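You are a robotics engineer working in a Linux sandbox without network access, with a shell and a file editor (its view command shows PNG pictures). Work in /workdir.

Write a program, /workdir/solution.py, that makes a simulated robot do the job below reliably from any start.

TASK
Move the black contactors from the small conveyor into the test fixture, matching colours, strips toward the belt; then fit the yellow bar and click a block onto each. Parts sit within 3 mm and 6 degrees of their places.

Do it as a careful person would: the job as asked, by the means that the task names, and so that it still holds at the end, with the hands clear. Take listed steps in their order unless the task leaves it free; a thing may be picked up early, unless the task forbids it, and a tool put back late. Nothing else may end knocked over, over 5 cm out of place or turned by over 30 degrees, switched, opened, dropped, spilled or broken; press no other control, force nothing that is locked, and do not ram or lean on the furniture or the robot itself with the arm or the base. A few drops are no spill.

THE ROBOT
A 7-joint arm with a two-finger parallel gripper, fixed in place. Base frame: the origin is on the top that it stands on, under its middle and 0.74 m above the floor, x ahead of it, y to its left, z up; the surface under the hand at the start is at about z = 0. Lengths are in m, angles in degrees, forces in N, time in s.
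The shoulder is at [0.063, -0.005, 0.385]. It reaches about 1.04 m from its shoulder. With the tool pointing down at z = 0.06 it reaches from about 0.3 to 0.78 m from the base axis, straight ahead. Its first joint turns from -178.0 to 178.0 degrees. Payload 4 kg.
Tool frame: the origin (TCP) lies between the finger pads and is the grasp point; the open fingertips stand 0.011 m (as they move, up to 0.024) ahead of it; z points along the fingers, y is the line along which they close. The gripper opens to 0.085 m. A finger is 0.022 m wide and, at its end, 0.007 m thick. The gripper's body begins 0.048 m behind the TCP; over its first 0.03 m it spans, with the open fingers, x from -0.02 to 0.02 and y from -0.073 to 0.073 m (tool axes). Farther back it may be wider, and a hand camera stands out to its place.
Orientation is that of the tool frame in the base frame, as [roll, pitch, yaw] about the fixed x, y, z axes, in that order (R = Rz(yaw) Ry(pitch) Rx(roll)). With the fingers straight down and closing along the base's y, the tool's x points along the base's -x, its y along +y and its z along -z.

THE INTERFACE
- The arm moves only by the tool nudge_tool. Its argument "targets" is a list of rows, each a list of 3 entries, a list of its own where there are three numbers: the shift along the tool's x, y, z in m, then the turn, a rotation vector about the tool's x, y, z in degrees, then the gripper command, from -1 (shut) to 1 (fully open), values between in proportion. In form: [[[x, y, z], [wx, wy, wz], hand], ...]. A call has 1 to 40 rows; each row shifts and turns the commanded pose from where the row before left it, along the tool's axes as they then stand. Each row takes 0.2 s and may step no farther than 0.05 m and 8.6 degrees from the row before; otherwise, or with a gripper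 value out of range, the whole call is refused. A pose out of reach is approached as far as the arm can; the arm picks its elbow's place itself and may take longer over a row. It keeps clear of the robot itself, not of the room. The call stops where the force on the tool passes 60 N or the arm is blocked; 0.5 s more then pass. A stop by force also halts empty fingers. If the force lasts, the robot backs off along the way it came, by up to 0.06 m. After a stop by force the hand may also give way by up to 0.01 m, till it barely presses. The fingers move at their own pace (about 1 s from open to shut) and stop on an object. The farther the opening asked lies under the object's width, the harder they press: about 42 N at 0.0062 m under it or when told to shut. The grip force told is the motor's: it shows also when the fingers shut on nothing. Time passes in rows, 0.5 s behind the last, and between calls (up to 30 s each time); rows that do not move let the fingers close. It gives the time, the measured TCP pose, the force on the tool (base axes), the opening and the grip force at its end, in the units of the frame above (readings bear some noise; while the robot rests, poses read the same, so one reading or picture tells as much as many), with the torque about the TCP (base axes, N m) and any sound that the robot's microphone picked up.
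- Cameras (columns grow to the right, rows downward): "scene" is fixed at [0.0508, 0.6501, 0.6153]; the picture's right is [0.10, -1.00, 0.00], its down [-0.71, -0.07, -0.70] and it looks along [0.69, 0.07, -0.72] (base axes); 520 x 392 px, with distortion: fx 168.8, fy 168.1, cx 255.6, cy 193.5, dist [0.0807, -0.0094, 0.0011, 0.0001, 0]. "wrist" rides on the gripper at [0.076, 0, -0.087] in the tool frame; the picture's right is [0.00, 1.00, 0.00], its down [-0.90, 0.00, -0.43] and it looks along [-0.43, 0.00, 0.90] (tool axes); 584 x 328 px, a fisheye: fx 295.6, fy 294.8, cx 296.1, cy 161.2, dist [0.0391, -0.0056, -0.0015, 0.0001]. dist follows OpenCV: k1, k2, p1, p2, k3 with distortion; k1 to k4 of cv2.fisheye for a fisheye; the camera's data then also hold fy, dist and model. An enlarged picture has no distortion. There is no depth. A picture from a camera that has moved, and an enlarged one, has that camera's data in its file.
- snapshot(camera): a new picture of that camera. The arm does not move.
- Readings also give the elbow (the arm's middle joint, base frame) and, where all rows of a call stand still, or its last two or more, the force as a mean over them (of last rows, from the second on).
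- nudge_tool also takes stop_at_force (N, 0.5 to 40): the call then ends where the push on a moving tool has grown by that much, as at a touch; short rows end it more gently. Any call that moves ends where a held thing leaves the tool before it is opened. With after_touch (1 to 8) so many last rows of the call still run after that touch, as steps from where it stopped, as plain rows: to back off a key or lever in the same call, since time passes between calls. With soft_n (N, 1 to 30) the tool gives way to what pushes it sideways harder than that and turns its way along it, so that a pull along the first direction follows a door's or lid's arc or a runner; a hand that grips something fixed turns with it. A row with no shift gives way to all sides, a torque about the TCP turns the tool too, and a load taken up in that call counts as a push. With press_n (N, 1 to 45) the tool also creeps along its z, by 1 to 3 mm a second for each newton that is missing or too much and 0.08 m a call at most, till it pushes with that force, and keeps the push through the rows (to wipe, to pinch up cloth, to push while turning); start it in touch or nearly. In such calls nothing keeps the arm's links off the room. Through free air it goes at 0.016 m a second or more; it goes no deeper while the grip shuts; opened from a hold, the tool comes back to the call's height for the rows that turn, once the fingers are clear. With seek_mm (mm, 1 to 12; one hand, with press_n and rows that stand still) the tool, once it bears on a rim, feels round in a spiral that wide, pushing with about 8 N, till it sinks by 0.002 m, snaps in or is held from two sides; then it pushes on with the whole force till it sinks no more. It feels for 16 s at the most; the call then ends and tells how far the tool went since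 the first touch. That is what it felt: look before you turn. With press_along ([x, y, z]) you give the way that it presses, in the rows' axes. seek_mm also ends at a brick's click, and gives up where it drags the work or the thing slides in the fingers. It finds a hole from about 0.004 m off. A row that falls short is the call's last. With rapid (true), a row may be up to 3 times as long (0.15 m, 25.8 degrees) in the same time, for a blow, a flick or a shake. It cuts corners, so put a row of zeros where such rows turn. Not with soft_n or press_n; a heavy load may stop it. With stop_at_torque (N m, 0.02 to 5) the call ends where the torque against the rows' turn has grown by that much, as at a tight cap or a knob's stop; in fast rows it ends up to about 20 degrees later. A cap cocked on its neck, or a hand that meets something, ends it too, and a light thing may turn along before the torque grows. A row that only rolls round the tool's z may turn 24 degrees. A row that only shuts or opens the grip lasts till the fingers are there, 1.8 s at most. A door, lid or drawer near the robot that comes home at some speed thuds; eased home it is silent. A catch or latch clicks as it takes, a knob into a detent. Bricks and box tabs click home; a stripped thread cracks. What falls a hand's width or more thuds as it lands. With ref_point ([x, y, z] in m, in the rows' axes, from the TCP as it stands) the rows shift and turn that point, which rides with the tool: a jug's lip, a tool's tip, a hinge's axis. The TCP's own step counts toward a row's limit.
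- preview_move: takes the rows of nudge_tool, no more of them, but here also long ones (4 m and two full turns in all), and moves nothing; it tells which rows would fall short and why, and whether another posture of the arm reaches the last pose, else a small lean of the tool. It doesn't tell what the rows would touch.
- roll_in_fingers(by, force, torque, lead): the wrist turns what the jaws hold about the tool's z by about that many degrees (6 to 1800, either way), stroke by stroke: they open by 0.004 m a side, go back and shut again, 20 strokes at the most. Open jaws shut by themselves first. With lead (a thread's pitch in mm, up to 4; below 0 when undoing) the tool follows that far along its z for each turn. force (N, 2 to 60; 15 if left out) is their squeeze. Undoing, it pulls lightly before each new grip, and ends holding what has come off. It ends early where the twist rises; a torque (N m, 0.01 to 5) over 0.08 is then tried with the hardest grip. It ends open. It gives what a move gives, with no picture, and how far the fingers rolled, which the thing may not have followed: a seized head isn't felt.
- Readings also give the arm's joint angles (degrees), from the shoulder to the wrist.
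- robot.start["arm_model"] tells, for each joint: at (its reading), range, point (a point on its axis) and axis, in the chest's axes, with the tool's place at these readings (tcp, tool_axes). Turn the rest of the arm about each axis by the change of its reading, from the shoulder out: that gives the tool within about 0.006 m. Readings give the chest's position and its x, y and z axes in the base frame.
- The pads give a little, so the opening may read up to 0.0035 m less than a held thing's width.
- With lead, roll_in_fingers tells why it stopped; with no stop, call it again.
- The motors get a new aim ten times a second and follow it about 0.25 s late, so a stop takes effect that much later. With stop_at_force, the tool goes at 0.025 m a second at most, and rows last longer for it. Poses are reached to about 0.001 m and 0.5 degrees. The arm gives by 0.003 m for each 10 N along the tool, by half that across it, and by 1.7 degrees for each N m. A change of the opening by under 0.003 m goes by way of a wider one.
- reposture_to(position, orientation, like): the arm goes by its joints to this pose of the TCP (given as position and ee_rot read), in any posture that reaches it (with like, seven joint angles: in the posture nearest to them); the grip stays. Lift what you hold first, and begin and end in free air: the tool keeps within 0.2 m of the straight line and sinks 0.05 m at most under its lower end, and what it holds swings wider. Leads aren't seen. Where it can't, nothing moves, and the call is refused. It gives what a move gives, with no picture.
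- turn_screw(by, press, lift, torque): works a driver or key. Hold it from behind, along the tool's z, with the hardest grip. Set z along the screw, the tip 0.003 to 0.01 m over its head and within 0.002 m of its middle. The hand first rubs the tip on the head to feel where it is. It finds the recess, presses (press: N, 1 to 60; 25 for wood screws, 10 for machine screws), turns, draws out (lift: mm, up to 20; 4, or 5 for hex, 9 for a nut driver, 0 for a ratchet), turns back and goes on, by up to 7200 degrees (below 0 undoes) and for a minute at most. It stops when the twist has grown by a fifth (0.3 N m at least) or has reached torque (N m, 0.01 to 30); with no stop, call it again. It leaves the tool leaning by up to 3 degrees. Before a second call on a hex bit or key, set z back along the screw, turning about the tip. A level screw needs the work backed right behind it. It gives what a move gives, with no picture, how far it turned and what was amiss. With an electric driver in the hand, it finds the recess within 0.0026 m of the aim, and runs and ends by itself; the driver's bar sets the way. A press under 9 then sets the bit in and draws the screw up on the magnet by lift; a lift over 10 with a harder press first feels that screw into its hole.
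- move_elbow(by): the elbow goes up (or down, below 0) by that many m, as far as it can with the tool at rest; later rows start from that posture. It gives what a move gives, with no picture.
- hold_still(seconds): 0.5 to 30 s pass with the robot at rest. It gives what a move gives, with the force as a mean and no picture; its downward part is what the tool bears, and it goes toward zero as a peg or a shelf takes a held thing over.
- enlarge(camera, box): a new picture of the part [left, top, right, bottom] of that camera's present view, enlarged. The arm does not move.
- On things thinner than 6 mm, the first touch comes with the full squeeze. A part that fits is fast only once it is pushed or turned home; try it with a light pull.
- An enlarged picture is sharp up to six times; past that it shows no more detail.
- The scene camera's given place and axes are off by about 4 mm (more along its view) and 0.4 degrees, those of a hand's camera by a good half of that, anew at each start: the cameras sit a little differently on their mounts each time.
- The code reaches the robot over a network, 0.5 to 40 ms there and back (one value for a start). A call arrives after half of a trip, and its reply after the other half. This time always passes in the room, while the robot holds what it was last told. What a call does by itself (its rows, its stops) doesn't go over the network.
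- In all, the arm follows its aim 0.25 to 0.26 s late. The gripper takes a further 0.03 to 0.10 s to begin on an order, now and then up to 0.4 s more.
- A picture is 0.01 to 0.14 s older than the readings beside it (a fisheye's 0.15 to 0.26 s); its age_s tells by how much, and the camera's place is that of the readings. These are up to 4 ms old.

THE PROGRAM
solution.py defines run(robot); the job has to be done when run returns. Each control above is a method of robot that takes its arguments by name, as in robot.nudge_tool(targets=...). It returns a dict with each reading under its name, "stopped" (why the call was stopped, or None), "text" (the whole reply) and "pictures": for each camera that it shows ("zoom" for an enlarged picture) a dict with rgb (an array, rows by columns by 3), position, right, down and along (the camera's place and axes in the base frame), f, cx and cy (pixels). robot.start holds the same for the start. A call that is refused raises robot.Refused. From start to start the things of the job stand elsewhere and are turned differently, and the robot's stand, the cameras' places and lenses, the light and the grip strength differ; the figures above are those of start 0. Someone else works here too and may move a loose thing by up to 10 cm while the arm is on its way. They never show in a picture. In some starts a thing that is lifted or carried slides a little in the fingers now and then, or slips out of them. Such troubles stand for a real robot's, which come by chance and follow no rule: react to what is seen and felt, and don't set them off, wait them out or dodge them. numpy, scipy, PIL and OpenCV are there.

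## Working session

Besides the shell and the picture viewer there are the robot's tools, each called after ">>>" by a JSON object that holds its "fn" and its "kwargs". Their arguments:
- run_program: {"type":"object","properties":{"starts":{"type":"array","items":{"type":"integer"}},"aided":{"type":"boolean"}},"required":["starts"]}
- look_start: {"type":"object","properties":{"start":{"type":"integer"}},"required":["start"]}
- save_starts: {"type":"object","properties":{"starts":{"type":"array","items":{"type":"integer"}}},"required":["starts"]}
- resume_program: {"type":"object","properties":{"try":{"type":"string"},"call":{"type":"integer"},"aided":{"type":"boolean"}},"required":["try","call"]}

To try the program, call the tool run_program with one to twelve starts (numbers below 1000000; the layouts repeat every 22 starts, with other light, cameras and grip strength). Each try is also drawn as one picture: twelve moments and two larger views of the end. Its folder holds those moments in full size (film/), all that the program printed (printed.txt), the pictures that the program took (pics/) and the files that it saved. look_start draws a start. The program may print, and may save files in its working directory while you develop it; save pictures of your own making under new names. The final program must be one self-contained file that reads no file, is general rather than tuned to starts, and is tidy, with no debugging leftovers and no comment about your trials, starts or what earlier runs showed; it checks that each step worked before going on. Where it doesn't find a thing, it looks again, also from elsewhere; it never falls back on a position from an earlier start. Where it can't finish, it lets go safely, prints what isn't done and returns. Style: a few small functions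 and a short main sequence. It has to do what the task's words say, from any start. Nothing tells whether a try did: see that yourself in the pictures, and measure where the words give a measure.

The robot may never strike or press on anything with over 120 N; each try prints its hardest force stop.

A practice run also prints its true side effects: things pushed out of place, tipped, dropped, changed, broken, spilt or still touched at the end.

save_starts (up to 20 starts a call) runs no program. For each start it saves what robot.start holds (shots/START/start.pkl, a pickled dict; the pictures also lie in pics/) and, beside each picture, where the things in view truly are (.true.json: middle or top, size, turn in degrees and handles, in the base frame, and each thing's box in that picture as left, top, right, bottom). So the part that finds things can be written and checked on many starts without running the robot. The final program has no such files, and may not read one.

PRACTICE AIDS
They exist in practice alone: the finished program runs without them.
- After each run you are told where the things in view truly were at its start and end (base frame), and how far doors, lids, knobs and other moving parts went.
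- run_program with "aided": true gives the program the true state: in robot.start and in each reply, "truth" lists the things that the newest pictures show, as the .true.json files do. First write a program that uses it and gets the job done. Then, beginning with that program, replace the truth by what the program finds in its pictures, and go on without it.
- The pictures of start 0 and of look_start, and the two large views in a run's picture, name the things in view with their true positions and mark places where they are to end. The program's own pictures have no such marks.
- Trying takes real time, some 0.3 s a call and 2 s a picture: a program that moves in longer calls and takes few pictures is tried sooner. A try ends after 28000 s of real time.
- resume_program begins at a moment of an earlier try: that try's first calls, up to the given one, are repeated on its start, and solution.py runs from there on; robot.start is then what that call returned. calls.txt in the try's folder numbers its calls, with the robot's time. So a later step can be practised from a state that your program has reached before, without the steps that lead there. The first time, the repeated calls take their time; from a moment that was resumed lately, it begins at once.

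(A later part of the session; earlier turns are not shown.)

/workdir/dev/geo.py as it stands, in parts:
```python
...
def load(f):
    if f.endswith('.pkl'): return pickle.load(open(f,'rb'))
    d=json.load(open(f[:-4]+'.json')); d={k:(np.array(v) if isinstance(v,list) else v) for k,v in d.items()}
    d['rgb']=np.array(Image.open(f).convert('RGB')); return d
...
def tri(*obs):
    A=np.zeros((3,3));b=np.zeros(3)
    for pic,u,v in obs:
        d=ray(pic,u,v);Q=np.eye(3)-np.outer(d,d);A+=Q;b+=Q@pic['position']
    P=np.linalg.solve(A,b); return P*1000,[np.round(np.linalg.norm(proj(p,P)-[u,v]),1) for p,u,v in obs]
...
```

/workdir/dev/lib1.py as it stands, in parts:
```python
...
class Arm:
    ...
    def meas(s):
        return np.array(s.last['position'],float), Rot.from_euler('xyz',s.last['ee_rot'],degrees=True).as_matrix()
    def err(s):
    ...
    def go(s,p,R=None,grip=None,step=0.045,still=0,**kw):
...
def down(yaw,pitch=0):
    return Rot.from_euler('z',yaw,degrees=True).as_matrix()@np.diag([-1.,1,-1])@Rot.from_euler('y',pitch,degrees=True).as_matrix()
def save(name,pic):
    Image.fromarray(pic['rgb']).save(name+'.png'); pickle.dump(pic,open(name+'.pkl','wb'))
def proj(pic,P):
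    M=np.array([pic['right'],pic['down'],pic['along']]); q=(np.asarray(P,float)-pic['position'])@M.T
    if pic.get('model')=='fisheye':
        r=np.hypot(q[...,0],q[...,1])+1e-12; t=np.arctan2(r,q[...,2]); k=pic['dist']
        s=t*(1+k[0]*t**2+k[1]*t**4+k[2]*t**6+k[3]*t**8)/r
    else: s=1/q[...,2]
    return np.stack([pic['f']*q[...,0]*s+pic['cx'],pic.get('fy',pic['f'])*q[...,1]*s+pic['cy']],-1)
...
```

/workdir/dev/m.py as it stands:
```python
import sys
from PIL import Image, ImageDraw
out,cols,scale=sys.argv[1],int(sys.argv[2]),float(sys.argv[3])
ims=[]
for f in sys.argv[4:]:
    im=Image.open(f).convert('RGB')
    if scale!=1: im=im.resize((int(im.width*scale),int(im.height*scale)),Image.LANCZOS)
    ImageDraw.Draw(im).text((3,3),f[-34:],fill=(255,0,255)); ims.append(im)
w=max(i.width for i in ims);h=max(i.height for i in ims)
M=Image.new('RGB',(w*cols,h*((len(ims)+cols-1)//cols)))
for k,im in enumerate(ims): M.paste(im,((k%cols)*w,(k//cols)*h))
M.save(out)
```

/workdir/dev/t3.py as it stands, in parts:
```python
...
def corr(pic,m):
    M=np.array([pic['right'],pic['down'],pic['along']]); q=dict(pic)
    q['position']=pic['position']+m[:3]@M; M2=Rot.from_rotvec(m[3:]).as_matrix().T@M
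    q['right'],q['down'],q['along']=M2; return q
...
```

```bash
cd /workdir; sed -e "s/'stopped in row [0-9]*': .*//; s/the force on the tool changed by as much as was asked; the commanded pose now lies on the row's line, as far along as the tool got/F/g; s/'wrist_force'/F/; s/'ft_torque'/T/; s/'stopped': None, //; s/'finger_gap'/gap/; s/'gripper_force'/gf/; s/'position'/p/; s/'ee_rot'/r/; s/'stops so far.*//; s/'//g" runs/007_start0/printed.txt | cut -c1-330 | sed -n 79,118p | grep -v -E "^(time|position|ee_rot|wrist|ft_|finger|gripper|joint)"
```

```text
lift {time: 121.8, p: [0.3973, 0.6543, 0.1837], r: [-179.0, 1.3, -83.0], F: [-0.7, 1.0, 0.4], T: [-0.03, 0.03, -0.04], gap: 0.0, gf: 32.0}
fine pocket [([217.9, -76.9, 92.9], [9.4, 1.22, -81.2]), ([217.3, -41.9, 91.1], [9.28, 1.99, -73.6]), ([217.4, -41.9, 91.1], [9.28, 1.9, -72.81]), ([215.3, -72.1, 84.0], [9.85, 3.77, -41.22])]
in {stopped: "stopped in row 3: F", time: 135.2, p: [0.4669, 0.5069, 0.1218], r: [-176.3, -11.2, 71.9], F: [-3.3, 0.6, -1.0], T: [-0.01, 0.07, 0.02], gap: 0.0, gf: 33.0, 
open {time: 136.9, p: [0.4552, 0.513, 0.1227], r: [-176.5, -11.4, 72.4], F: [-17.9, 1.5, 3.0], mean force: [-12.19, 0.9, 1.72], T: [-0.06, -0.35, -0.15], gap: 0.0697, gf: 0.0, 
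up (array([13.3, -7.2, -1.3]), array([-0.06, -0.19, -0.54]))
fine bar [([12.4, -4.1, -0.6], [-0.09, -0.11, -0.6]), ([0.9, 0.2, -0.5], [-0.09, -0.11, -0.1]), ([0.0, -0.2, 0.4], [-0.09, -0.11, -0.1]), ([-0.4, -0.3, -0.5], [-0.13, 0.39, 0.4])]
grip {time: 148.7, p: [0.1467, 0.5128, 0.04], r: [179.9, -0.4, 93.8], F: [-0.3, -0.2, 1.8], mean force: [-0.02, 0.14, 0.23], T: [0.31, 0.09, 0.08], gap: 0.0108, gf: 41.6, 
{time: 151.3, p: [0.1463, 0.5115, 0.1302], r: [179.9, -0.4, 93.9], F: [0.0, 0.3, -0.1], mean force: [-0.19, 0.09, 0.0], T: [0.02, 0.0, 0.02], gap: 0.0, gf: 30.5, 
[{name: clamping bar, centre: [0.123, 0.508, 0.01], size: [0.402, 0.02, 0.026], yaw: -86.0, tilt: 90, foot_top_z: [0.0, 0.02]}]
fine pins [([-120.8, -26.7, -0.3], [0.3, -0.09, 3.9]), ([-0.1, 9.8, 0.2], [0.2, 0.1, -0.2]), ([-0.4, 0.3, 1.3], [-0.2, 0.1, 0.4]), ([0.0, -0.6, 0.1], [0.3, -0.4, -0.1])]
[{name: clamping bar, centre: [0.123, 0.508, 0.01], size: [0.402, 0.02, 0.026], yaw: -86.0, tilt: 90, foot_top_z: [0.0, 0.02]}]
in {time: 159.4, p: [0.2666, 0.5363, 0.089], r: [-180.0, 0.3, 89.9], F: [-0.7, 0.9, 0.3], T: [0.02, 0.0, -0.02], gap: 0.0, gf: 31.0, 
[{name: clamping bar, centre: [0.123, 0.508, 0.01], size: [0.402, 0.02, 0.026], yaw: -86.0, tilt: 90, foot_top_z: [0.0, 0.02]}]
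fine block [([-0.9, -1.5, -1.1], [-0.12, 0.19, 0.0]), ([-0.1, 0.9, 0.4], [-0.02, 0.2, -0.0]), ([0.4, -0.2, 0.1], [0.04, -0.3, -0.0]), ([0.6, -0.2, 0.0], [-0.02, 0.2, -0.0])]
grip {time: 172.2, p: [0.2184, 0.249, 0.0322], r: [179.9, -0.2, 7.0], F: [0.6, 0.9, 0.5], mean force: [0.13, 0.04, 0.39], T: [-0.01, 0.05, 0.03], gap: 0.036, gf: 41.5, 
fine head [([0.7, 0.8, -1.7], [0.1, 0.2, -0.0]), ([-0.7, -1.0, 0.1], [-0.0, 0.2, 0.1]), ([0.1, 0.3, 0.0], [-0.4, -0.4, 0.1])]
touch {stopped: "stopped in row 6: F", time: 180.9, p: [0.2896, 0.3981, 0.0996], r: [179.6, -0.3, 0.1], F: [-1.1, -0.4, -1.9], T: [0.0, -0.01, 0.01], gap: 0.036, gf: 42.0, heard: snap, 
press 6 {time: 182.4, p: [0.29, 0.3987, 0.0994], r: [179.7, -0.2, 0.1], F: [-0.8, -1.7, 4.8], mean force: [-0.86, -2.14, 5.4], T: [0.01, 0.08, 0.06], gap: 0.036, gf: 41.9, 
press 12 {time: 183.9, p: [0.2901, 0.3985, 0.0994], r: [179.8, -0.2, 0.0], F: [-1.2, -3.9, 11.3], mean force: [-1.84, -3.3, 10.7], T: [-0.06, 0.06, 0.2], gap: 0.036, gf: 41.1, 
press 20 {time: 185.4, p: [0.2901, 0.3985, 0.0993], r: [179.7, -0.2, 0.0], F: [-3.4, -6.1, 20.2], mean force: [-3.58, -5.33, 18.93], T: [-0.13, 0.05, 0.19], gap: 0.036, gf: 41.9, 
press 30 {time: 186.9, p: [0.2903, 0.3986, 0.0993], r: [179.7, -0.1, 0.0], F: [-4.9, -6.9, 29.2], mean force: [-4.87, -7.39, 28.52], T: [-0.19, 0.06, 0.17], gap: 0.036, gf: 42.1, 
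open {time: 188.7, p: [0.2907, 0.3987, 0.0995], r: [179.7, -0.1, 0.1], F: [0.3, 0.3, 1.1], mean force: [-0.31, -0.08, 0.18], T: [0.01, 0.0, 0.0], gap: 0.0455, gf: 0.1, 
up (array([ -0.7,   0.4, -15.3]), array([0.1, 0. , 0. ]))
fine block [([-1.3, -0.9, -15.9], [-0.11, -0.09, -0.2]), ([-1.3, -0.3, 1.3], [0.4, -0.02, -0.2]), ([0.9, -0.1, -0.1], [-0.21, -0.09, -0.1]), ([-0.3, 0.8, 0.2], [-0.1, -0.09, 0.4])]
grip {time: 199.0, p: [0.3033, 0.1815, 0.0324], r: [-179.9, 0.1, -3.2], F: [1.0, 0.1, 0.4], mean force: [0.25, -0.19, 0.37], T: [-0.04, 0.04, 0.02], gap: 0.036, gf: 42.3, 
fine head [([-0.3, 0.0, -12.3], [0.1, -0.1, -0.5]), ([-1.4, -1.7, -2.0], [0.1, 0.0, -0.0]), ([0.4, 0.8, 0.1], [0.1, -0.1, 0.0]), ([0.3, -0.1, -0.3], [0.1, -0.1, 0.0])]
touch {stopped: "stopped in row 6: F", time: 210.4, p: [0.2909, 0.4684, 0.1], r: [179.6, 0.3, -0.2], F: [-0.3, -0.3, -2.5], T: [0.05, 0.06, -0.02], gap: 0.036, gf: 41.7, 
press 6 {time: 211.9, p: [0.2907, 0.4685, 0.0998], r: [179.7, 0.2, 0.1], F: [-1.8, -1.7, 3.7], mean force: [-1.95, -1.48, 3.68], T: [-0.05, 0.0, -0.14], gap: 0.036, gf: 42.1, 
press 12 {time: 213.4, p: [0.2906, 0.4686, 0.0997], r: [179.7, 0.2, 0.1], F: [-2.5, -2.0, 9.7], mean force: [-2.81, -3.24, 9.4], T: [-0.05, 0.01, -0.16], gap: 0.036, gf: 41.3, 
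press 20 {time: 214.9, p: [0.2907, 0.4688, 0.0996], r: [179.8, 0.2, 0.0], F: [-5.0, -5.8, 17.3], mean force: [-4.55, -5.42, 16.99], T: [-0.07, 0.01, -0.12], gap: 0.036, gf: 41.5, 
press 30 {time: 216.4, p: [0.2908, 0.4688, 0.0996], r: [179.8, 0.2, -0.1], F: [-6.0, -8.8, 26.8], mean force: [-6.12, -8.58, 26.57], T: [-0.14, 0.06, -0.28], gap: 0.036, gf: 41.7, 
open {time: 218.5, p: [0.2907, 0.4688, 0.0999], r: [179.8, 0.2, -0.1], F: [0.4, -0.6, -0.1], mean force: [-0.18, -0.43, -0.48], T: [-0.01, 0.0, 0.03], gap: 0.0457, gf: 0.0, 
```

View /workdir/runs/007_start0/film.png

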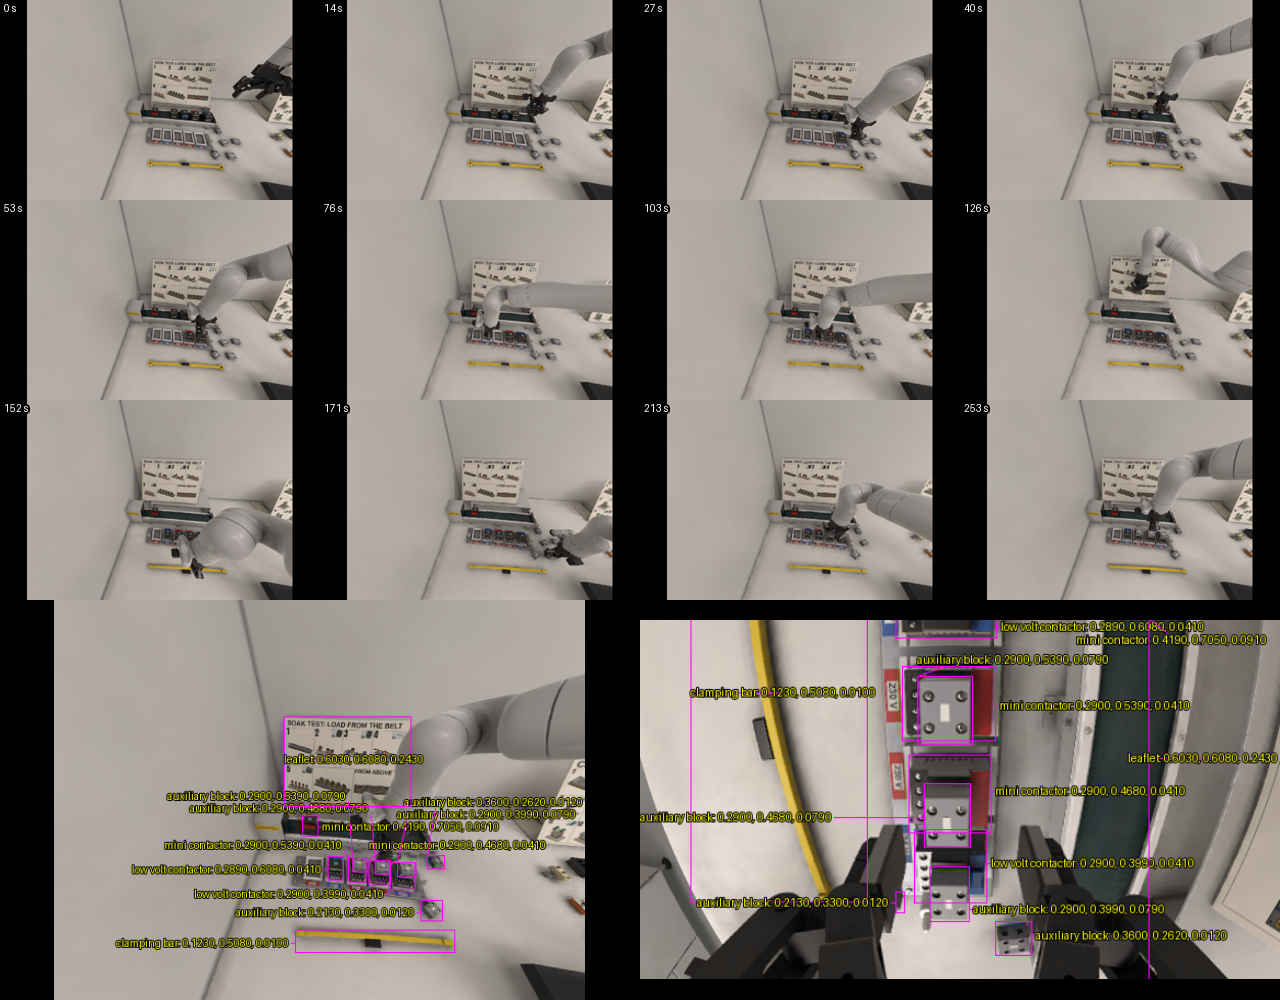

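```bash
cd /workdir/runs/007_start0; python3 ../../dev/m.py ../../dev/a.png 3 1 hand0.png hand1.png handbar.png handblock0.png click0.png click2.png; cd /workdir; cat dev/lib1.py > solution.py; cat >> solution.py <<'E'
def short(r): return {k:v for k,v in r.items() if k in('stopped','time','position','ee_rot','mean force','ft_torque','finger_gap','heard')}
def g(w): return float(np.clip(w/0.085*2-1,-1,1))
def truth(a,name):
    t=a.r.snapshot(camera='scene')['truth']; return [(x['centre'],x['yaw'],x['tilt']) for x in t if name in x['name']]
def rel(a,d,**kw): return a.go(a.p+d,a.R,**kw)
def run(robot):
    a=Arm(robot)
    for i in range(4):
        (x,y,_),yaw,tilt=truth(a,'bar')[0]
        if tilt>10: break
        R=down(yaw if i%2==0 else yaw+90-180)
        a.go([x,y,0.15],down(-90),grip=g(0.035 if i%2==0 else 0.06)); a.go([x,y,0.07],R); rel(a,[0,0,-0.03 if i%2==0 else -0.034],step=0.015)
        r=rel(a,[0,0,0],grip=-1); print('grip',short(r))
        for k in range(3):
            r=rel(a,[0,0,0.03],step=0.015,still=3); print('lift',short(r),truth(a,'bar'))
        save(f'bar{i}',robot.snapshot(camera='wrist')['pictures']['wrist'])
        r=rel(a,[0,0,-0.09],step=0.015); rel(a,[0,0,0],grip=g(0.06)); rel(a,[0,0,0.08])
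E
```

```text
(no output)
```

View /workdir/dev/a.png

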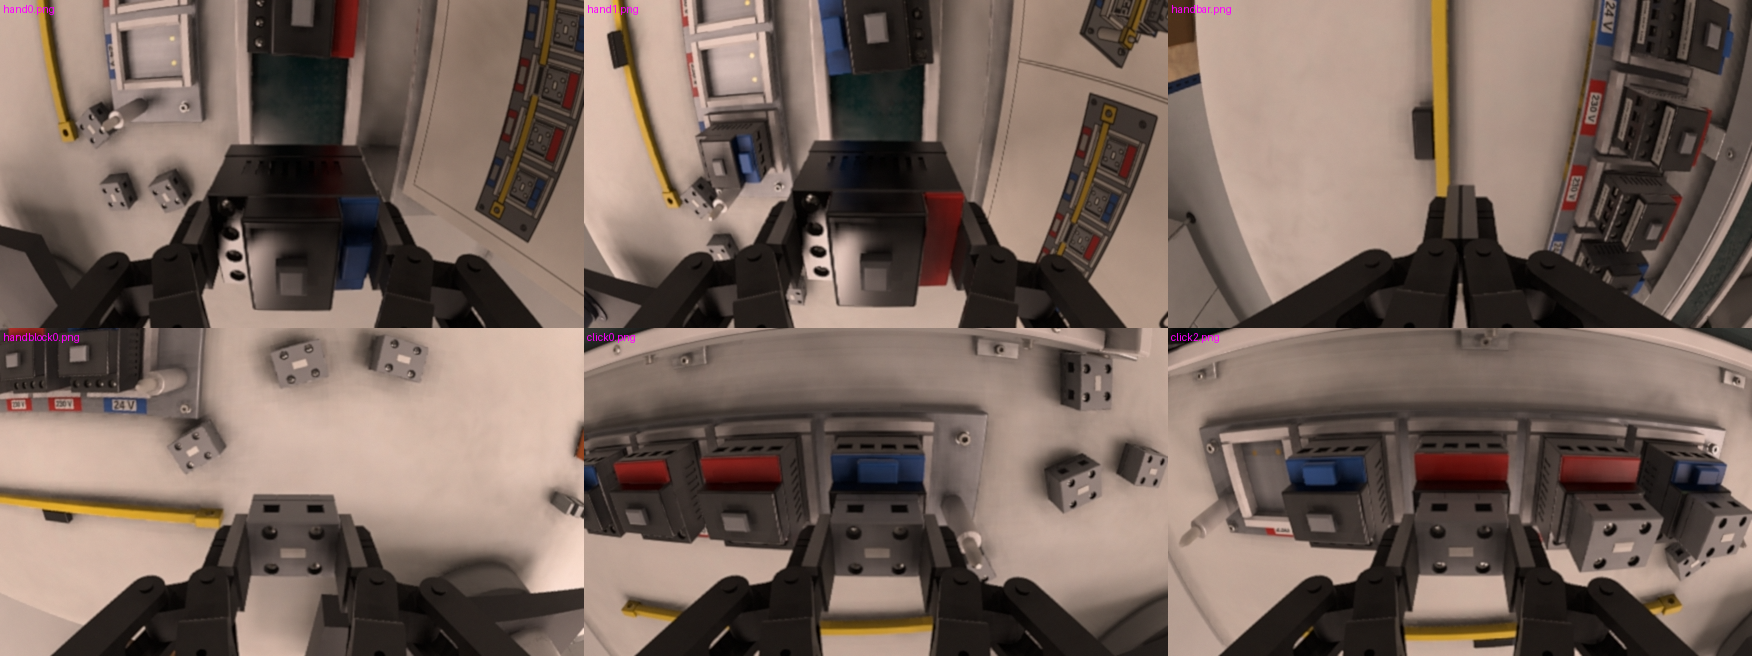

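>>> {"fn": "run_program", "kwargs": {"starts": [0,3], "aided": true}}

```text
start 0: the program ran to its end; ended at 60 s after 60 calls; force stops 0; side effects: none; picture: runs/008_start0/film.png
truly, at the start (base frame, m): low volt contactor middle [0.42, 0.341, 0.091], turned -89.0 degrees; mini contactor middle [0.42, 0.423, 0.091], turned -91.0 degrees; low volt contactor middle [0.421, 0.496, 0.091], turned 96.0 degrees; mini contactor middle [0.424, 0.567, 0.091], turned -89.0 degrees; mini contactor middle [0.419, 0.705, 0.091], turned 87.0 degrees; clamping bar middle [0.147, 0.511, 0.013], turned -86.0 degrees; auxiliary block middle [0.213, 0.33, 0.012], turned -56.0 degrees; auxiliary block middle [0.219, 0.249, 0.012], turned -83.0 degrees; auxiliary block middle [0.36, 0.262, 0.012], turned 9.0 degrees; auxiliary block middle [0.303, 0.181, 0.012], turned -93.0 degrees; auxiliary block middle [0.286, 0.255, 0.012], turned -67.0 degrees; leaflet middle [0.587, 0.531, 0.243], turned -92.0 degrees
truly, at the end (base frame, m): low volt contactor middle [0.42, 0.341, 0.091], turned -89.0 degrees; mini contactor middle [0.42, 0.423, 0.091], turned -91.0 degrees; low volt contactor middle [0.421, 0.496, 0.091], turned 96.0 degrees; mini contactor middle [0.424, 0.567, 0.091], turned -89.0 degrees; mini contactor middle [0.419, 0.705, 0.091], turned 87.0 degrees; clamping bar middle [0.147, 0.511, 0.013], turned -86.0 degrees; auxiliary block middle [0.213, 0.33, 0.012], turned -56.0 degrees; auxiliary block middle [0.219, 0.249, 0.012], turned -83.0 degrees; auxiliary block middle [0.36, 0.262, 0.012], turned 9.0 degrees; auxiliary block middle [0.303, 0.181, 0.012], turned -93.0 degrees; auxiliary block middle [0.286, 0.255, 0.012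], turned -67.0 degrees; leaflet middle [0.587, 0.531, 0.243], turned -92.0 degrees
0.0], 'finger_gap': 0.0403}
lift {'stopped': None, 'time': 23.1, 'position': [0.1478, 0.5116, 0.0649], 'ee_rot': [180.0, -0.1, 4.1], 'mean force': [-0.01, -0.01, -1.05], 'ft_torque': [-0.02, 0.0, 0.04], 'finger_gap': 0.0403} [([0.147, 0.512, 0.043], -86.0, 0)]
lift {'stopped': None, 'time': 24.6, 'position': [0.1471, 0.5119, 0.0943], 'ee_rot': [180.0, -0.1, 4.1], 'mean force': [-0.08, -0.38, -0.86], 'ft_torque': [0.03, -0.01, 0.0], 'finger_gap': 0.0403} [([0.147, 0.512, 0.073], -86.0, 0)]
lift {'stopped': None, 'time': 26.2, 'position': [0.147, 0.5116, 0.1245], 'ee_rot': [180.0, -0.1, 4.1], 'mean force': [0.03, 0.11, -0.88], 'ft_torque': [0.01, 0.01, -0.01], 'finger_gap': 0.0403} [([0.147, 0.512, 0.103], -86.0, 0)]
grip {'stopped': None, 'time': 35.9, 'position': [0.1445, 0.512, 0.0405], 'ee_rot': [179.9, -0.1, 93.8], 'mean force': [0.05, -0.02, 0.1], 'ft_torque': [0.03, -0.02, 0.0], 'finger_gap': 0.0114}
lift {'stopped': None, 'time': 37.4, 'position': [0.1459, 0.512, 0.0692], 'ee_rot': [179.9, -0.1, 93.8], 'mean force': [0.11, -0.11, -0.92], 'ft_torque': [-0.01, 0.0, 0.01], 'finger_gap': 0.011} [([0.146, 0.511, 0.042], -86.0, 0)]
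lift {'stopped': None, 'time': 39.0, 'position': [0.1469, 0.5117, 0.0986], 'ee_rot': [179.9, -0.1, 93.8], 'mean force': [-0.12, -0.14, -1.22], 'ft_torque': [0.0, 0.0, -0.02], 'finger_gap': 0.011} [([0.147, 0.511, 0.072], -86.0, 0)]
lift {'stopped': None, 'time': 40.5, 'position': [0.1469, 0.5108, 0.1293], 'ee_rot': [179.9, -0.1, 93.8], 'mean force': [0.15, 0.0, -0.86], 'ft_torque': [-0.02, -0.01, 0.03], 'finger_gap': 0.011} [([0.147, 0.51, 0.102], -86.0, 0)]
grip {'stopped': None, 'time': 51.1, 'position': [0.147, 0.5114, 0.0353], 'ee_rot': [-180.0, -0.1, 3.8], 'mean force': [-0.02, 0.2, 0.4], 'ft_torque': [-0.03, -0.04, 0.02], 'finger_gap': 0.04}
lift {'stopped': None, 'time': 52.7, 'position': [0.1471, 0.511, 0.0658], 'ee_rot': [179.9, -0.1, 3.8], 'mean force': [-0.05, -0.22, -0.95], 'ft_torque': [-0.03, -0.02, 0.01], 'finger_gap': 0.04} [([0.147, 0.511, 0.044], -86.0, 0)]
lift {'stopped': None, 'time': 54.2, 'position': [0.147, 0.5105, 0.095], 'ee_rot': [179.9, -0.1, 3.8], 'mean force': [-0.06, -0.1, -0.83], 'ft_torque': [-0.02, -0.03, -0.05], 'finger_gap': 0.04} [([0.147, 0.51, 0.073], -86.0, 0)]
lift {'stopped': None, 'time': 55.7, 'position': [0.1456, 0.5112, 0.1259], 'ee_rot': [179.9, -0.1, 3.8], 'mean force': [-0.21, -0.25, -1.09], 'ft_torque': [-0.02, 0.0, -0.02], 'finger_gap': 0.04} [([0.145, 0.511, 0.103], -86.0, 0)]

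start 3: the program ran to its end; ended at 61 s after 60 calls; force stops 0; side effects: none; picture: runs/008_start3/film.png
truly, at the start (base frame, m): low volt contactor middle [0.42, 0.341, 0.091], turned -89.0 degrees; mini contactor middle [0.42, 0.423, 0.091], turned -92.0 degrees; low volt contactor middle [0.42, 0.505, 0.091], turned 91.0 degrees; mini contactor middle [0.42, 0.578, 0.091], turned -89.0 degrees; mini contactor middle [0.42, 0.669, 0.091], turned 89.0 degrees; clamping bar middle [0.153, 0.594, 0.013], turned -89.0 degrees; auxiliary block middle [0.142, 0.33, 0.012], turned -80.0 degrees; auxiliary block middle [0.167, 0.217, 0.012], turned -129.0 degrees; auxiliary block middle [0.342, 0.281, 0.012], turned -10.0 degrees; auxiliary block middle [0.413, 0.224, 0.012], turned -97.0 degrees; auxiliary block middle [0.24, 0.267, 0.012], turned -68.0 degrees; leaflet middle [0.586, 0.523, 0.243], turned -90.0 degrees
truly, at the end (base frame, m): low volt contactor middle [0.42, 0.341, 0.091], turned -89.0 degrees; mini contactor middle [0.42, 0.423, 0.091], turned -92.0 degrees; low volt contactor middle [0.42, 0.505, 0.091], turned 91.0 degrees; mini contactor middle [0.42, 0.578, 0.091], turned -89.0 degrees; mini contactor middle [0.42, 0.669, 0.091], turned 89.0 degrees; clamping bar middle [0.152, 0.594, 0.013], turned -89.0 degrees; auxiliary block middle [0.142, 0.33, 0.012], turned -80.0 degrees; auxiliary block middle [0.167, 0.217, 0.012], turned -129.0 degrees; auxiliary block middle [0.342, 0.281, 0.012], turned -10.0 degrees; auxiliary block middle [0.413, 0.224, 0.012], turned -97.0 degrees; auxiliary block middle [0.24, 0.267, 0.012], turned -68.0 degrees; leaflet middle [0.586, 0.523, 0.243], turned -90.0 degrees
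02, -0.03], 'finger_gap': 0.04}
lift {'stopped': None, 'time': 23.3, 'position': [0.1545, 0.5939, 0.0653], 'ee_rot': [-180.0, 0.3, 1.2], 'mean force': [-0.03, 0.08, -1.04], 'ft_torque': [-0.01, 0.01, 0.0], 'finger_gap': 0.04} [([0.153, 0.594, 0.042], -89.0, 0)]
lift {'stopped': None, 'time': 24.8, 'position': [0.1545, 0.5947, 0.0951], 'ee_rot': [-180.0, 0.3, 1.2], 'mean force': [0.12, 0.11, -1.21], 'ft_torque': [0.0, 0.03, -0.02], 'finger_gap': 0.04} [([0.153, 0.595, 0.071], -89.0, 0)]
lift {'stopped': None, 'time': 26.4, 'position': [0.1549, 0.5939, 0.1246], 'ee_rot': [-180.0, 0.3, 1.2], 'mean force': [-0.15, -0.01, -1.01], 'ft_torque': [-0.02, -0.02, -0.01], 'finger_gap': 0.04} [([0.154, 0.594, 0.101], -89.0, 0)]
grip {'stopped': None, 'time': 36.7, 'position': [0.1522, 0.5944, 0.0388], 'ee_rot': [179.9, -0.1, 90.8], 'mean force': [0.19, 0.18, 0.14], 'ft_torque': [0.02, 0.02, -0.01], 'finger_gap': 0.0108}
lift {'stopped': None, 'time': 38.2, 'position': [0.152, 0.5941, 0.068], 'ee_rot': [179.9, -0.1, 90.8], 'mean force': [-0.18, -0.27, -0.97], 'ft_torque': [-0.04, -0.06, -0.01], 'finger_gap': 0.0108} [([0.152, 0.594, 0.043], -89.0, 0)]
lift {'stopped': None, 'time': 39.7, 'position': [0.1519, 0.595, 0.0977], 'ee_rot': [179.9, -0.1, 90.8], 'mean force': [-0.18, -0.27, -1.57], 'ft_torque': [-0.02, 0.02, 0.0], 'finger_gap': 0.0108} [([0.152, 0.595, 0.072], -89.0, 0)]
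lift {'stopped': None, 'time': 41.3, 'position': [0.1512, 0.5945, 0.1285], 'ee_rot': [179.9, -0.1, 90.8], 'mean force': [0.12, -0.09, -1.06], 'ft_torque': [0.02, 0.0, 0.04], 'finger_gap': 0.0108} [([0.151, 0.594, 0.103], -89.0, 0)]
grip {'stopped': None, 'time': 52.6, 'position': [0.1514, 0.5949, 0.0339], 'ee_rot': [-179.9, 0.2, 1.0], 'mean force': [0.03, -0.04, 0.14], 'ft_torque': [0.2, -0.01, 0.0], 'finger_gap': 0.0397}
lift {'stopped': None, 'time': 54.1, 'position': [0.151, 0.5955, 0.0631], 'ee_rot': [180.0, 0.2, 1.0], 'mean force': [-0.13, -0.31, -0.7], 'ft_torque': [-0.03, 0.01, 0.0], 'finger_gap': 0.0397} [([0.152, 0.595, 0.042], -89.0, 0)]
lift {'stopped': None, 'time': 55.7, 'position': [0.1515, 0.5946, 0.0938], 'ee_rot': [180.0, 0.2, 1.0], 'mean force': [0.01, -0.01, -0.88], 'ft_torque': [0.0, 0.02, 0.0], 'finger_gap': 0.0397} [([0.152, 0.595, 0.073], -89.0, 0)]
lift {'stopped': None, 'time': 57.2, 'position': [0.152, 0.595, 0.1242], 'ee_rot': [180.0, 0.2, 1.0], 'mean force': [0.04, 0.0, -1.0], 'ft_torque': [0.03, -0.01, 0.0], 'finger_gap': 0.0397} [([0.153, 0.595, 0.103], -89.0, 0)]
```

```bash
cd /workdir/runs/008_start0; python3 ../../dev/m.py ../../dev/a.png 2 1.2 bar0.png bar1.png; cd /workdir
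python3 - <<'E'
import pickle,numpy as np
for i in (0,1,10,14):
    m=pickle.load(open(f'shots/{i}/start.pkl','rb'))['arm_model']; P=np.array(m['point']); print(P[0],P[1],np.linalg.norm(P[3]-P[1]),np.linalg.norm(P[5]-P[3]),np.linalg.norm(m['tcp']-P[5]),np.linalg.norm(P[5]-P[1]),m['at'])
E
```

```text
[ 0.06    0.     -0.1283] [ 0.0629 -0.0045  0.    ] 0.4207776966522822 0.3144552432382071 0.30950003231017603 0.49648751243107814 [32.29, 20.63, -12.14, 96.19, 4.74, 63.69, 134.25]
[ 0.06    0.     -0.1283] [ 0.0563 -0.0039  0.    ] 0.4208186426478751 0.3144007156480405 0.30950003231017603 0.4608660325951566 [-43.2, 16.15, 3.52, 103.96, -1.13, 59.93, -132.86]
[ 0.06    0.     -0.1283] [ 0.0621 -0.005   0.    ] 0.42080657076618944 0.31443781579193053 0.30950003231017603 0.5538188422218948 [22.55, 31.38, 47.28, 83.97, -23.36, 74.82, -153.34]
[ 0.06    0.     -0.1283] [ 0.0574 -0.0047  0.    ] 0.42075894524062113 0.31444422398892946 0.30950003231017603 0.4740380575439065 [-28.33, 20.71, 14.31, 101.39, -5.88, 58.62, -135.18]
```

View /workdir/dev/a.png

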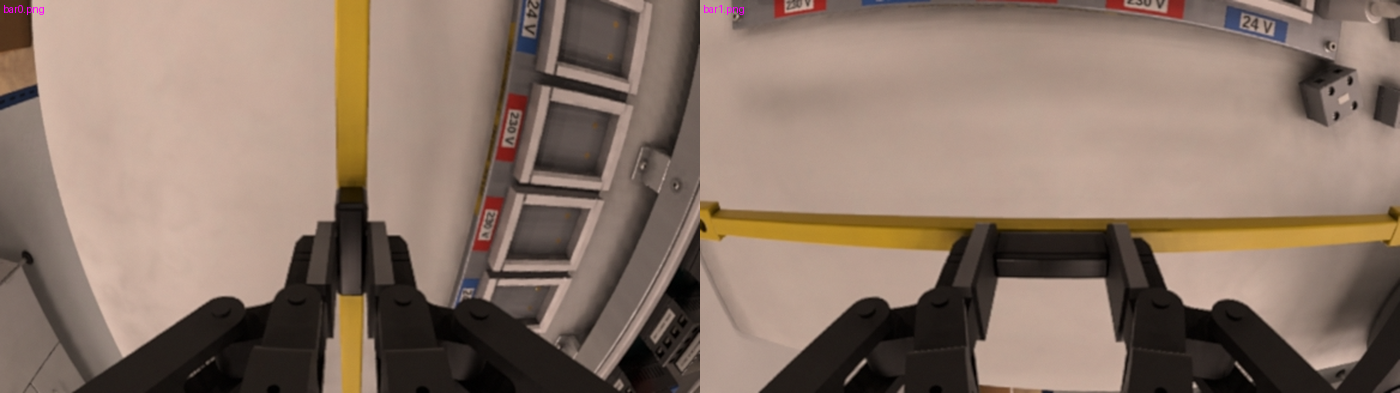

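```bash
cd /workdir; cat dev/lib1.py > solution.py; cat >> solution.py <<'E'
def sz(a,P,half,name):
    s=a.r.start['pictures']['scene']; M=np.array([s['right'],s['down'],s['along']]); q=M@(np.array(P)-s['position']); r2=(q[0]**2+q[1]**2)/q[2]**2
    k=1+s['dist'][0]*r2+s['dist'][1]*r2*r2; u,v=s['f']*q[0]/q[2]*k+s['cx'],s['fy']*q[1]/q[2]*k+s['cy']
    z=a.r.enlarge(camera='scene',box=[int(u-half*1.3),int(v-half),int(u+half*1.3),int(v+half)])['pictures']['zoom']; z['tcp']=a.last['position']; z['rot']=a.last['ee_rot']; z['gap']=a.last['finger_gap']; save(name,z)
def run(robot):
    a=Arm(robot)
    from scipy.spatial.transform import Rotation as Rot
    c=a.r.start['pictures']['scene']['position']; T=np.array([0.33,0.45,0.36])
    for n,(yaw,gr) in enumerate([(-35,1),(-125,1),(-35,-0.15)]):
        R=Rot.from_rotvec(np.radians(-25)*np.array([0.574,0.819,0])*-1).as_matrix()@down(yaw)
        a.go(T,R,grip=gr); a.last=robot.hold_still(seconds=1); sz(a,T-R[:,2]*0.07,62,f'hand{n}')
    a.grip=1
    for n,(p,yaw) in enumerate([([0.33,0.3,0.25],-90),([0.36,0.3,0.2],0),([0.36,0.6,0.25],0),([0.26,0.2,0.25],-150),([0.36,0.28,0.2],-270),([0.3,0.6,0.25],-270)]):
        a.go(a.p,down(-135 if n==4 else yaw)); a.go(p,down(yaw)); a.last=robot.hold_still(seconds=1); w=robot.snapshot(camera='wrist')['pictures']['wrist']; w['tcp']=a.last['position']; w['rot']=a.last['ee_rot']; w['gap']=a.last['finger_gap']; save(f'st{n}',w)
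E
mkdir -p dev/src; cat > dev/src/a_geometry.py <<'E'
"""Loads the contactors from the belt into the test fixture, fits the clamping bar and clicks on the blocks.

Lengths are in mm and angles in degrees; poses are 4 x 4 matrices in the base frame.
"""
import functools
import itertools
from dataclasses import dataclass

import cv2
import numpy as np
from scipy.optimize import least_squares
from scipy.spatial.transform import Rotation

inv = np.linalg.inv
norm = np.linalg.norm


class Trouble(Exception):
    """A step did not work."""


# ---------------------------------------------------------------- poses

def shift(x=0.0, y=0.0, z=0.0):
    pose = np.eye(4)
    pose[:3, 3] = x, y, z
    return pose


def turn(x=0.0, y=0.0, z=0.0):
    pose = np.eye(4)
    pose[:3, :3] = Rotation.from_rotvec([x, y, z], degrees=True).as_matrix()
    return pose


def rotvec(pose):
    return Rotation.from_matrix(pose[:3, :3]).as_rotvec(degrees=True)


def apply(pose, points):
    return np.asarray(points, float) @ pose[:3, :3].T + pose[:3, 3]


def nudged(pose, step):
    """The pose after a shift and a turn (six numbers) in its own axes."""
    return pose @ shift(*step[:3]) @ turn(*step[3:])


def bearing(vector):
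    return np.degrees(np.arctan2(vector[1], vector[0]))


def wrap(angle):
    return (angle + 180) % 360 - 180

E
cat > dev/t6.py <<'E'
import sys; sys.path.insert(0,'dev')
exec(open('dev/src/a_geometry.py').read())
import geo
from PIL import Image
def tip(w): return np.sqrt(57.15**2-(w/2-5.5)**2)-32.5
def hand(w):
    t=tip(w); h=w/2
    B=[(-20,20,-h-31,h+31,-100,t-58),(-38,38,-42,42,-150,-62),(38,105,-25,25,-130,-70),(-46,95,-46,46,-310,-140)]
    for s in(1,-1):
        for x,y0,y1,z0,z1 in[(11,0,7,-38,0),(14,0,15,-42,-18),(20,0,31,-62,-40)]:
            B.append((-x,x,*sorted((s*(h+y0),s*(h+y1))),t+z0,t+z1))
    return B
ST=[(-54.5,41.3,-208,208,0,10),(86,174,-275,300,0,68),(88,172,-250,-242,0,92),(172,184,-240,-226,0,80),(80,180,265,400,0,150),(200,400,-230,230,0,110)]
def draw(pic,B,T,im,sc,col):
    for b in B:
        C=np.array(list(itertools.product(b[0:2],b[2:4],b[4:6])),float)
        for i in range(8):
            for k in(1,2,4):
                if not i&k:
                    P=apply(T,np.linspace(C[i],C[i|k],40))/1000; uv=geo.proj(pic,P)*sc+(sc-1)/2
                    ok=((P-pic['position'])@pic['along'])>0.02
                    if ok.sum()>1: cv2.polylines(im,[np.round(uv[ok]*16).astype(np.int32)],False,col,1,cv2.LINE_AA,4)
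def tool(p):
    T=np.eye(4); T[:3,:3]=Rotation.from_euler('xyz',p['rot'],degrees=True).as_matrix(); T[:3,3]=np.array(p['tcp'])*1000; return T
if __name__=='__main__':
    run=sys.argv[1]; ims=[]
    for n in range(3):
        p=geo.load(f'{run}/hand{n}.pkl'); im=(255*(p['rgb']/255)**0.6).astype(np.uint8); draw(p,hand(p['gap']*1000),tool(p),im,1,(0,255,0)); ims.append(cv2.resize(im,(584,440)))
    r=[np.hstack(ims)];ims=[]
    for n in range(6):
        p=geo.load(f'{run}/st{n}.pkl'); im=(255*(p['rgb']/255)**0.7).astype(np.uint8); draw(p,ST,shift(289.8,538),im,1,(0,255,0)); draw(p,[(-130,150,-100,100,80,100)],np.eye(4),im,1,(255,0,255)); ims.append(im)
    Image.fromarray(np.vstack(r+[np.hstack(ims[:3]),np.hstack(ims[3:])])).save('dev/a.png')
E
```

```text
(no output)
```

>>> {"fn": "run_program", "kwargs": {"starts": [0], "aided": true}}

```text
start 0: the program ran to its end; ended at 48 s after 33 calls; force stops 0; side effects: none; picture: runs/009_start0/film.png
truly, at the start (base frame, m): low volt contactor middle [0.42, 0.341, 0.091], turned -89.0 degrees; mini contactor middle [0.42, 0.423, 0.091], turned -91.0 degrees; low volt contactor middle [0.421, 0.496, 0.091], turned 96.0 degrees; mini contactor middle [0.424, 0.567, 0.091], turned -89.0 degrees; mini contactor middle [0.419, 0.705, 0.091], turned 87.0 degrees; clamping bar middle [0.147, 0.511, 0.013], turned -86.0 degrees; auxiliary block middle [0.213, 0.33, 0.012], turned -56.0 degrees; auxiliary block middle [0.219, 0.249, 0.012], turned -83.0 degrees; auxiliary block middle [0.36, 0.262, 0.012], turned 9.0 degrees; auxiliary block middle [0.303, 0.181, 0.012], turned -93.0 degrees; auxiliary block middle [0.286, 0.255, 0.012], turned -67.0 degrees; leaflet middle [0.587, 0.531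, 0.243], turned -92.0 degrees
truly, at the end (base frame, m): low volt contactor middle [0.42, 0.341, 0.091], turned -89.0 degrees; mini contactor middle [0.42, 0.423, 0.091], turned -91.0 degrees; low volt contactor middle [0.421, 0.496, 0.091], turned 96.0 degrees; mini contactor middle [0.424, 0.567, 0.091], turned -89.0 degrees; mini contactor middle [0.419, 0.705, 0.091], turned 87.0 degrees; clamping bar middle [0.147, 0.511, 0.013], turned -86.0 degrees; auxiliary block middle [0.213, 0.33, 0.012], turned -56.0 degrees; auxiliary block middle [0.219, 0.249, 0.012], turned -83.0 degrees; auxiliary block middle [0.36, 0.262, 0.012], turned 9.0 degrees; auxiliary block middle [0.303, 0.181, 0.012], turned -93.0 degrees; auxiliary block middle [0.286, 0.255, 0.012], turned -67.0 degrees; leaflet middle [0.587, 0.531, 0.243], turned -92.0 degrees
```

```bash
cd /workdir; python3 dev/t6.py runs/009_start0
```

```text
(no output)
```

View /workdir/dev/a.png

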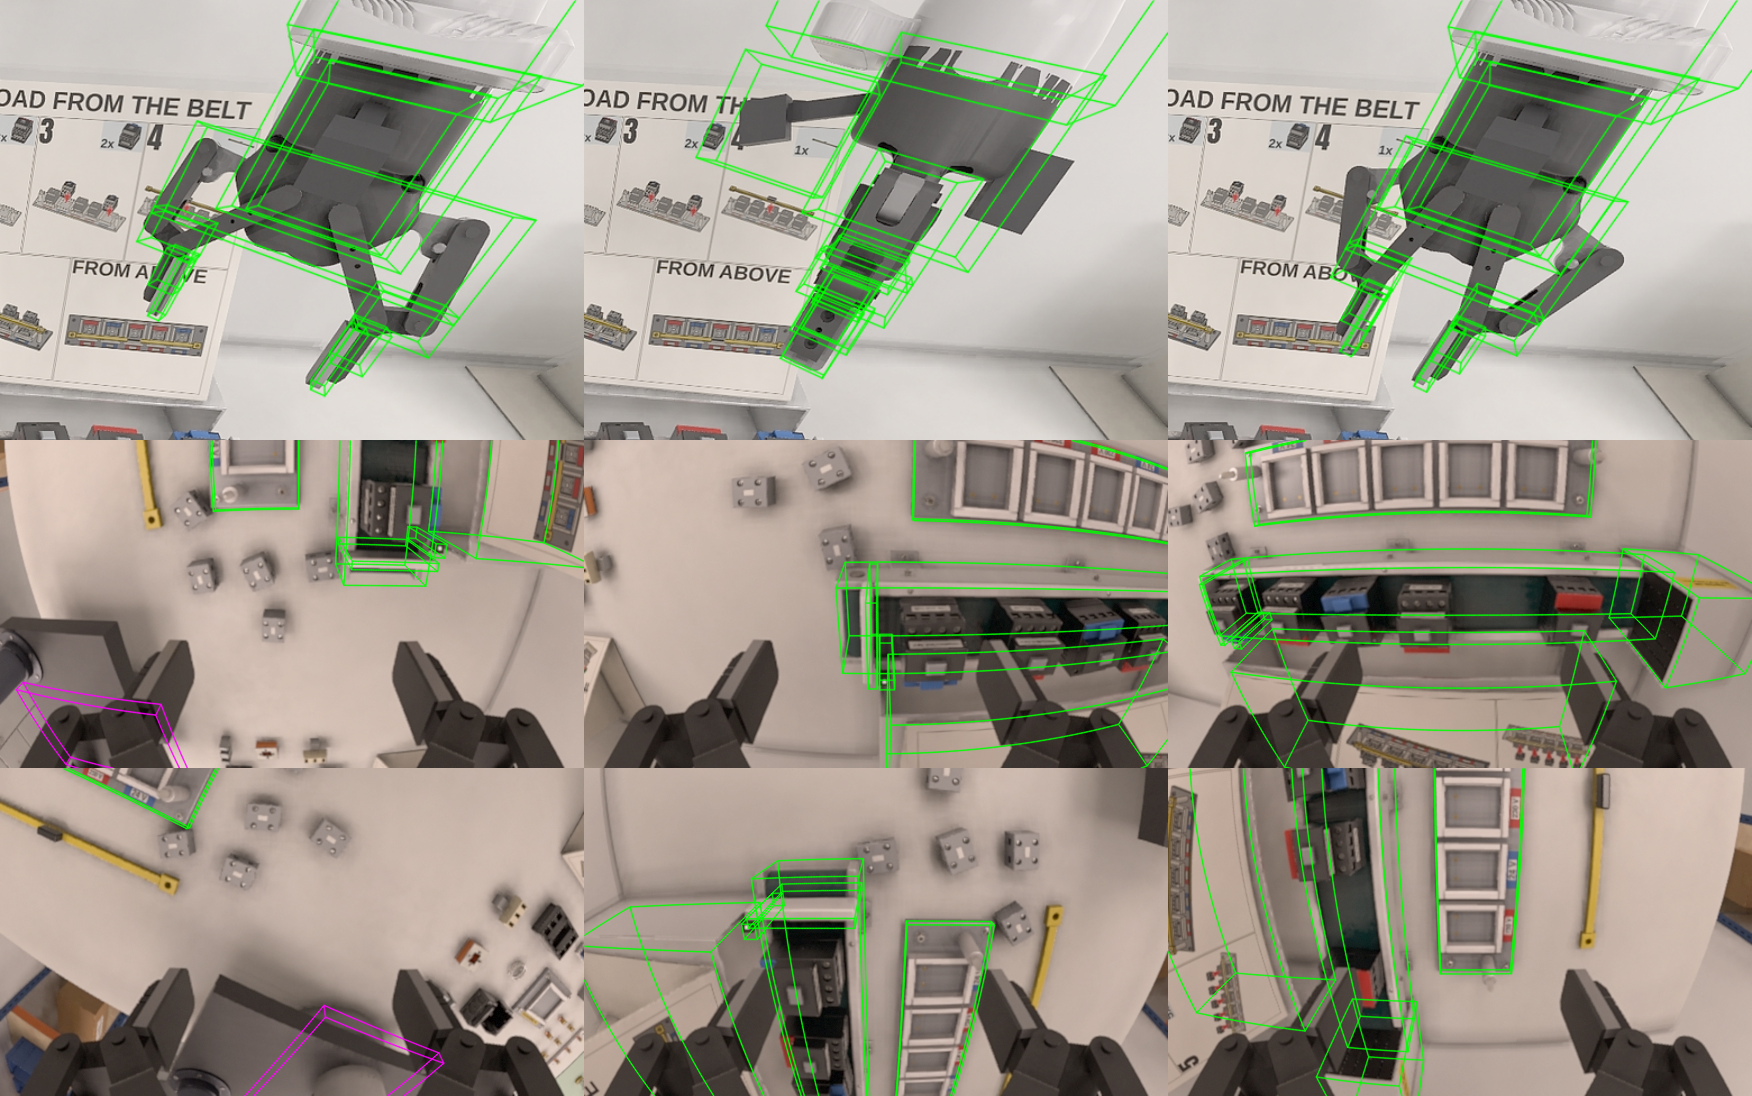

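```bash
cd /workdir; cat > dev/t7.py <<'E'
from geo import *
R='runs/009_start0/'
s=[load(R+f'st{i}.pkl') for i in range(6)]
def fray(pic,u,v):
    x=np.array([(u-pic['cx'])/pic['f'],(v-pic['cy'])/pic['fy']]); td=np.linalg.norm(x); t=td;k=pic['dist']
    for _ in range(8): t=td/(1+k[0]*t**2+k[1]*t**4+k[2]*t**6+k[3]*t**8)
    d=np.r_[x/td*np.sin(t),np.cos(t)]; return d@np.array([pic['right'],pic['down'],pic['along']])
import geo; geo.ray=fray
print('corner',tri((s[0],96,626-440),(s[3],216,988-768)), tri((s[0],125,626-440),(s[3],220,977-768)))
w=[pickle.load(open(f'shots/{i}/start.pkl','rb'))['pictures'] for i in range(20)]
o=[]
for p in(s[0],s[3],w[11]['wrist']): o.append(cv2.resize((255*(p['rgb']/255)**0.5).astype(np.uint8),None,fx=1,fy=1))
exec(open('dev/t6.py').read().split("if __name__")[0])
B=[(-40,125,-110,235,65,100)]
for p,im in zip((s[0],s[3],w[11]['wrist']),o): draw(p,B,np.eye(4),im,1,(255,0,255))
o2=[]
for i in (7,17,19):
    p=w[i]['scene']; im=(255*(p['rgb']/255)**0.6).astype(np.uint8)
    K=np.array([[p['f'],0,p['cx']],[0,p['fy'],p['cy']],[0,0,1]]); im=cv2.undistort(im,K,np.array(p['dist'])); im=cv2.resize(im,None,fx=3,fy=3,interpolation=cv2.INTER_CUBIC); draw(p,B,np.eye(4),im,3,(255,0,255))
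    u,v=(geo.proj(p,[0.05,0.06,0.08])*3).astype(int); o2.append(cv2.getRectSubPix(im,(584,500),(int(u),int(v))))
Image.fromarray(np.vstack([np.hstack(o),np.hstack(o2)])).save('dev/a.png')
E
python3 dev/t7.py
```

```text
corner (array([ 94.2158, 215.2485,  72.5848]), [np.float64(5.2), np.float64(5.6)]) (array([129.8293, 217.4365,  79.0994]), [np.float64(3.4), np.float64(3.7)])
```

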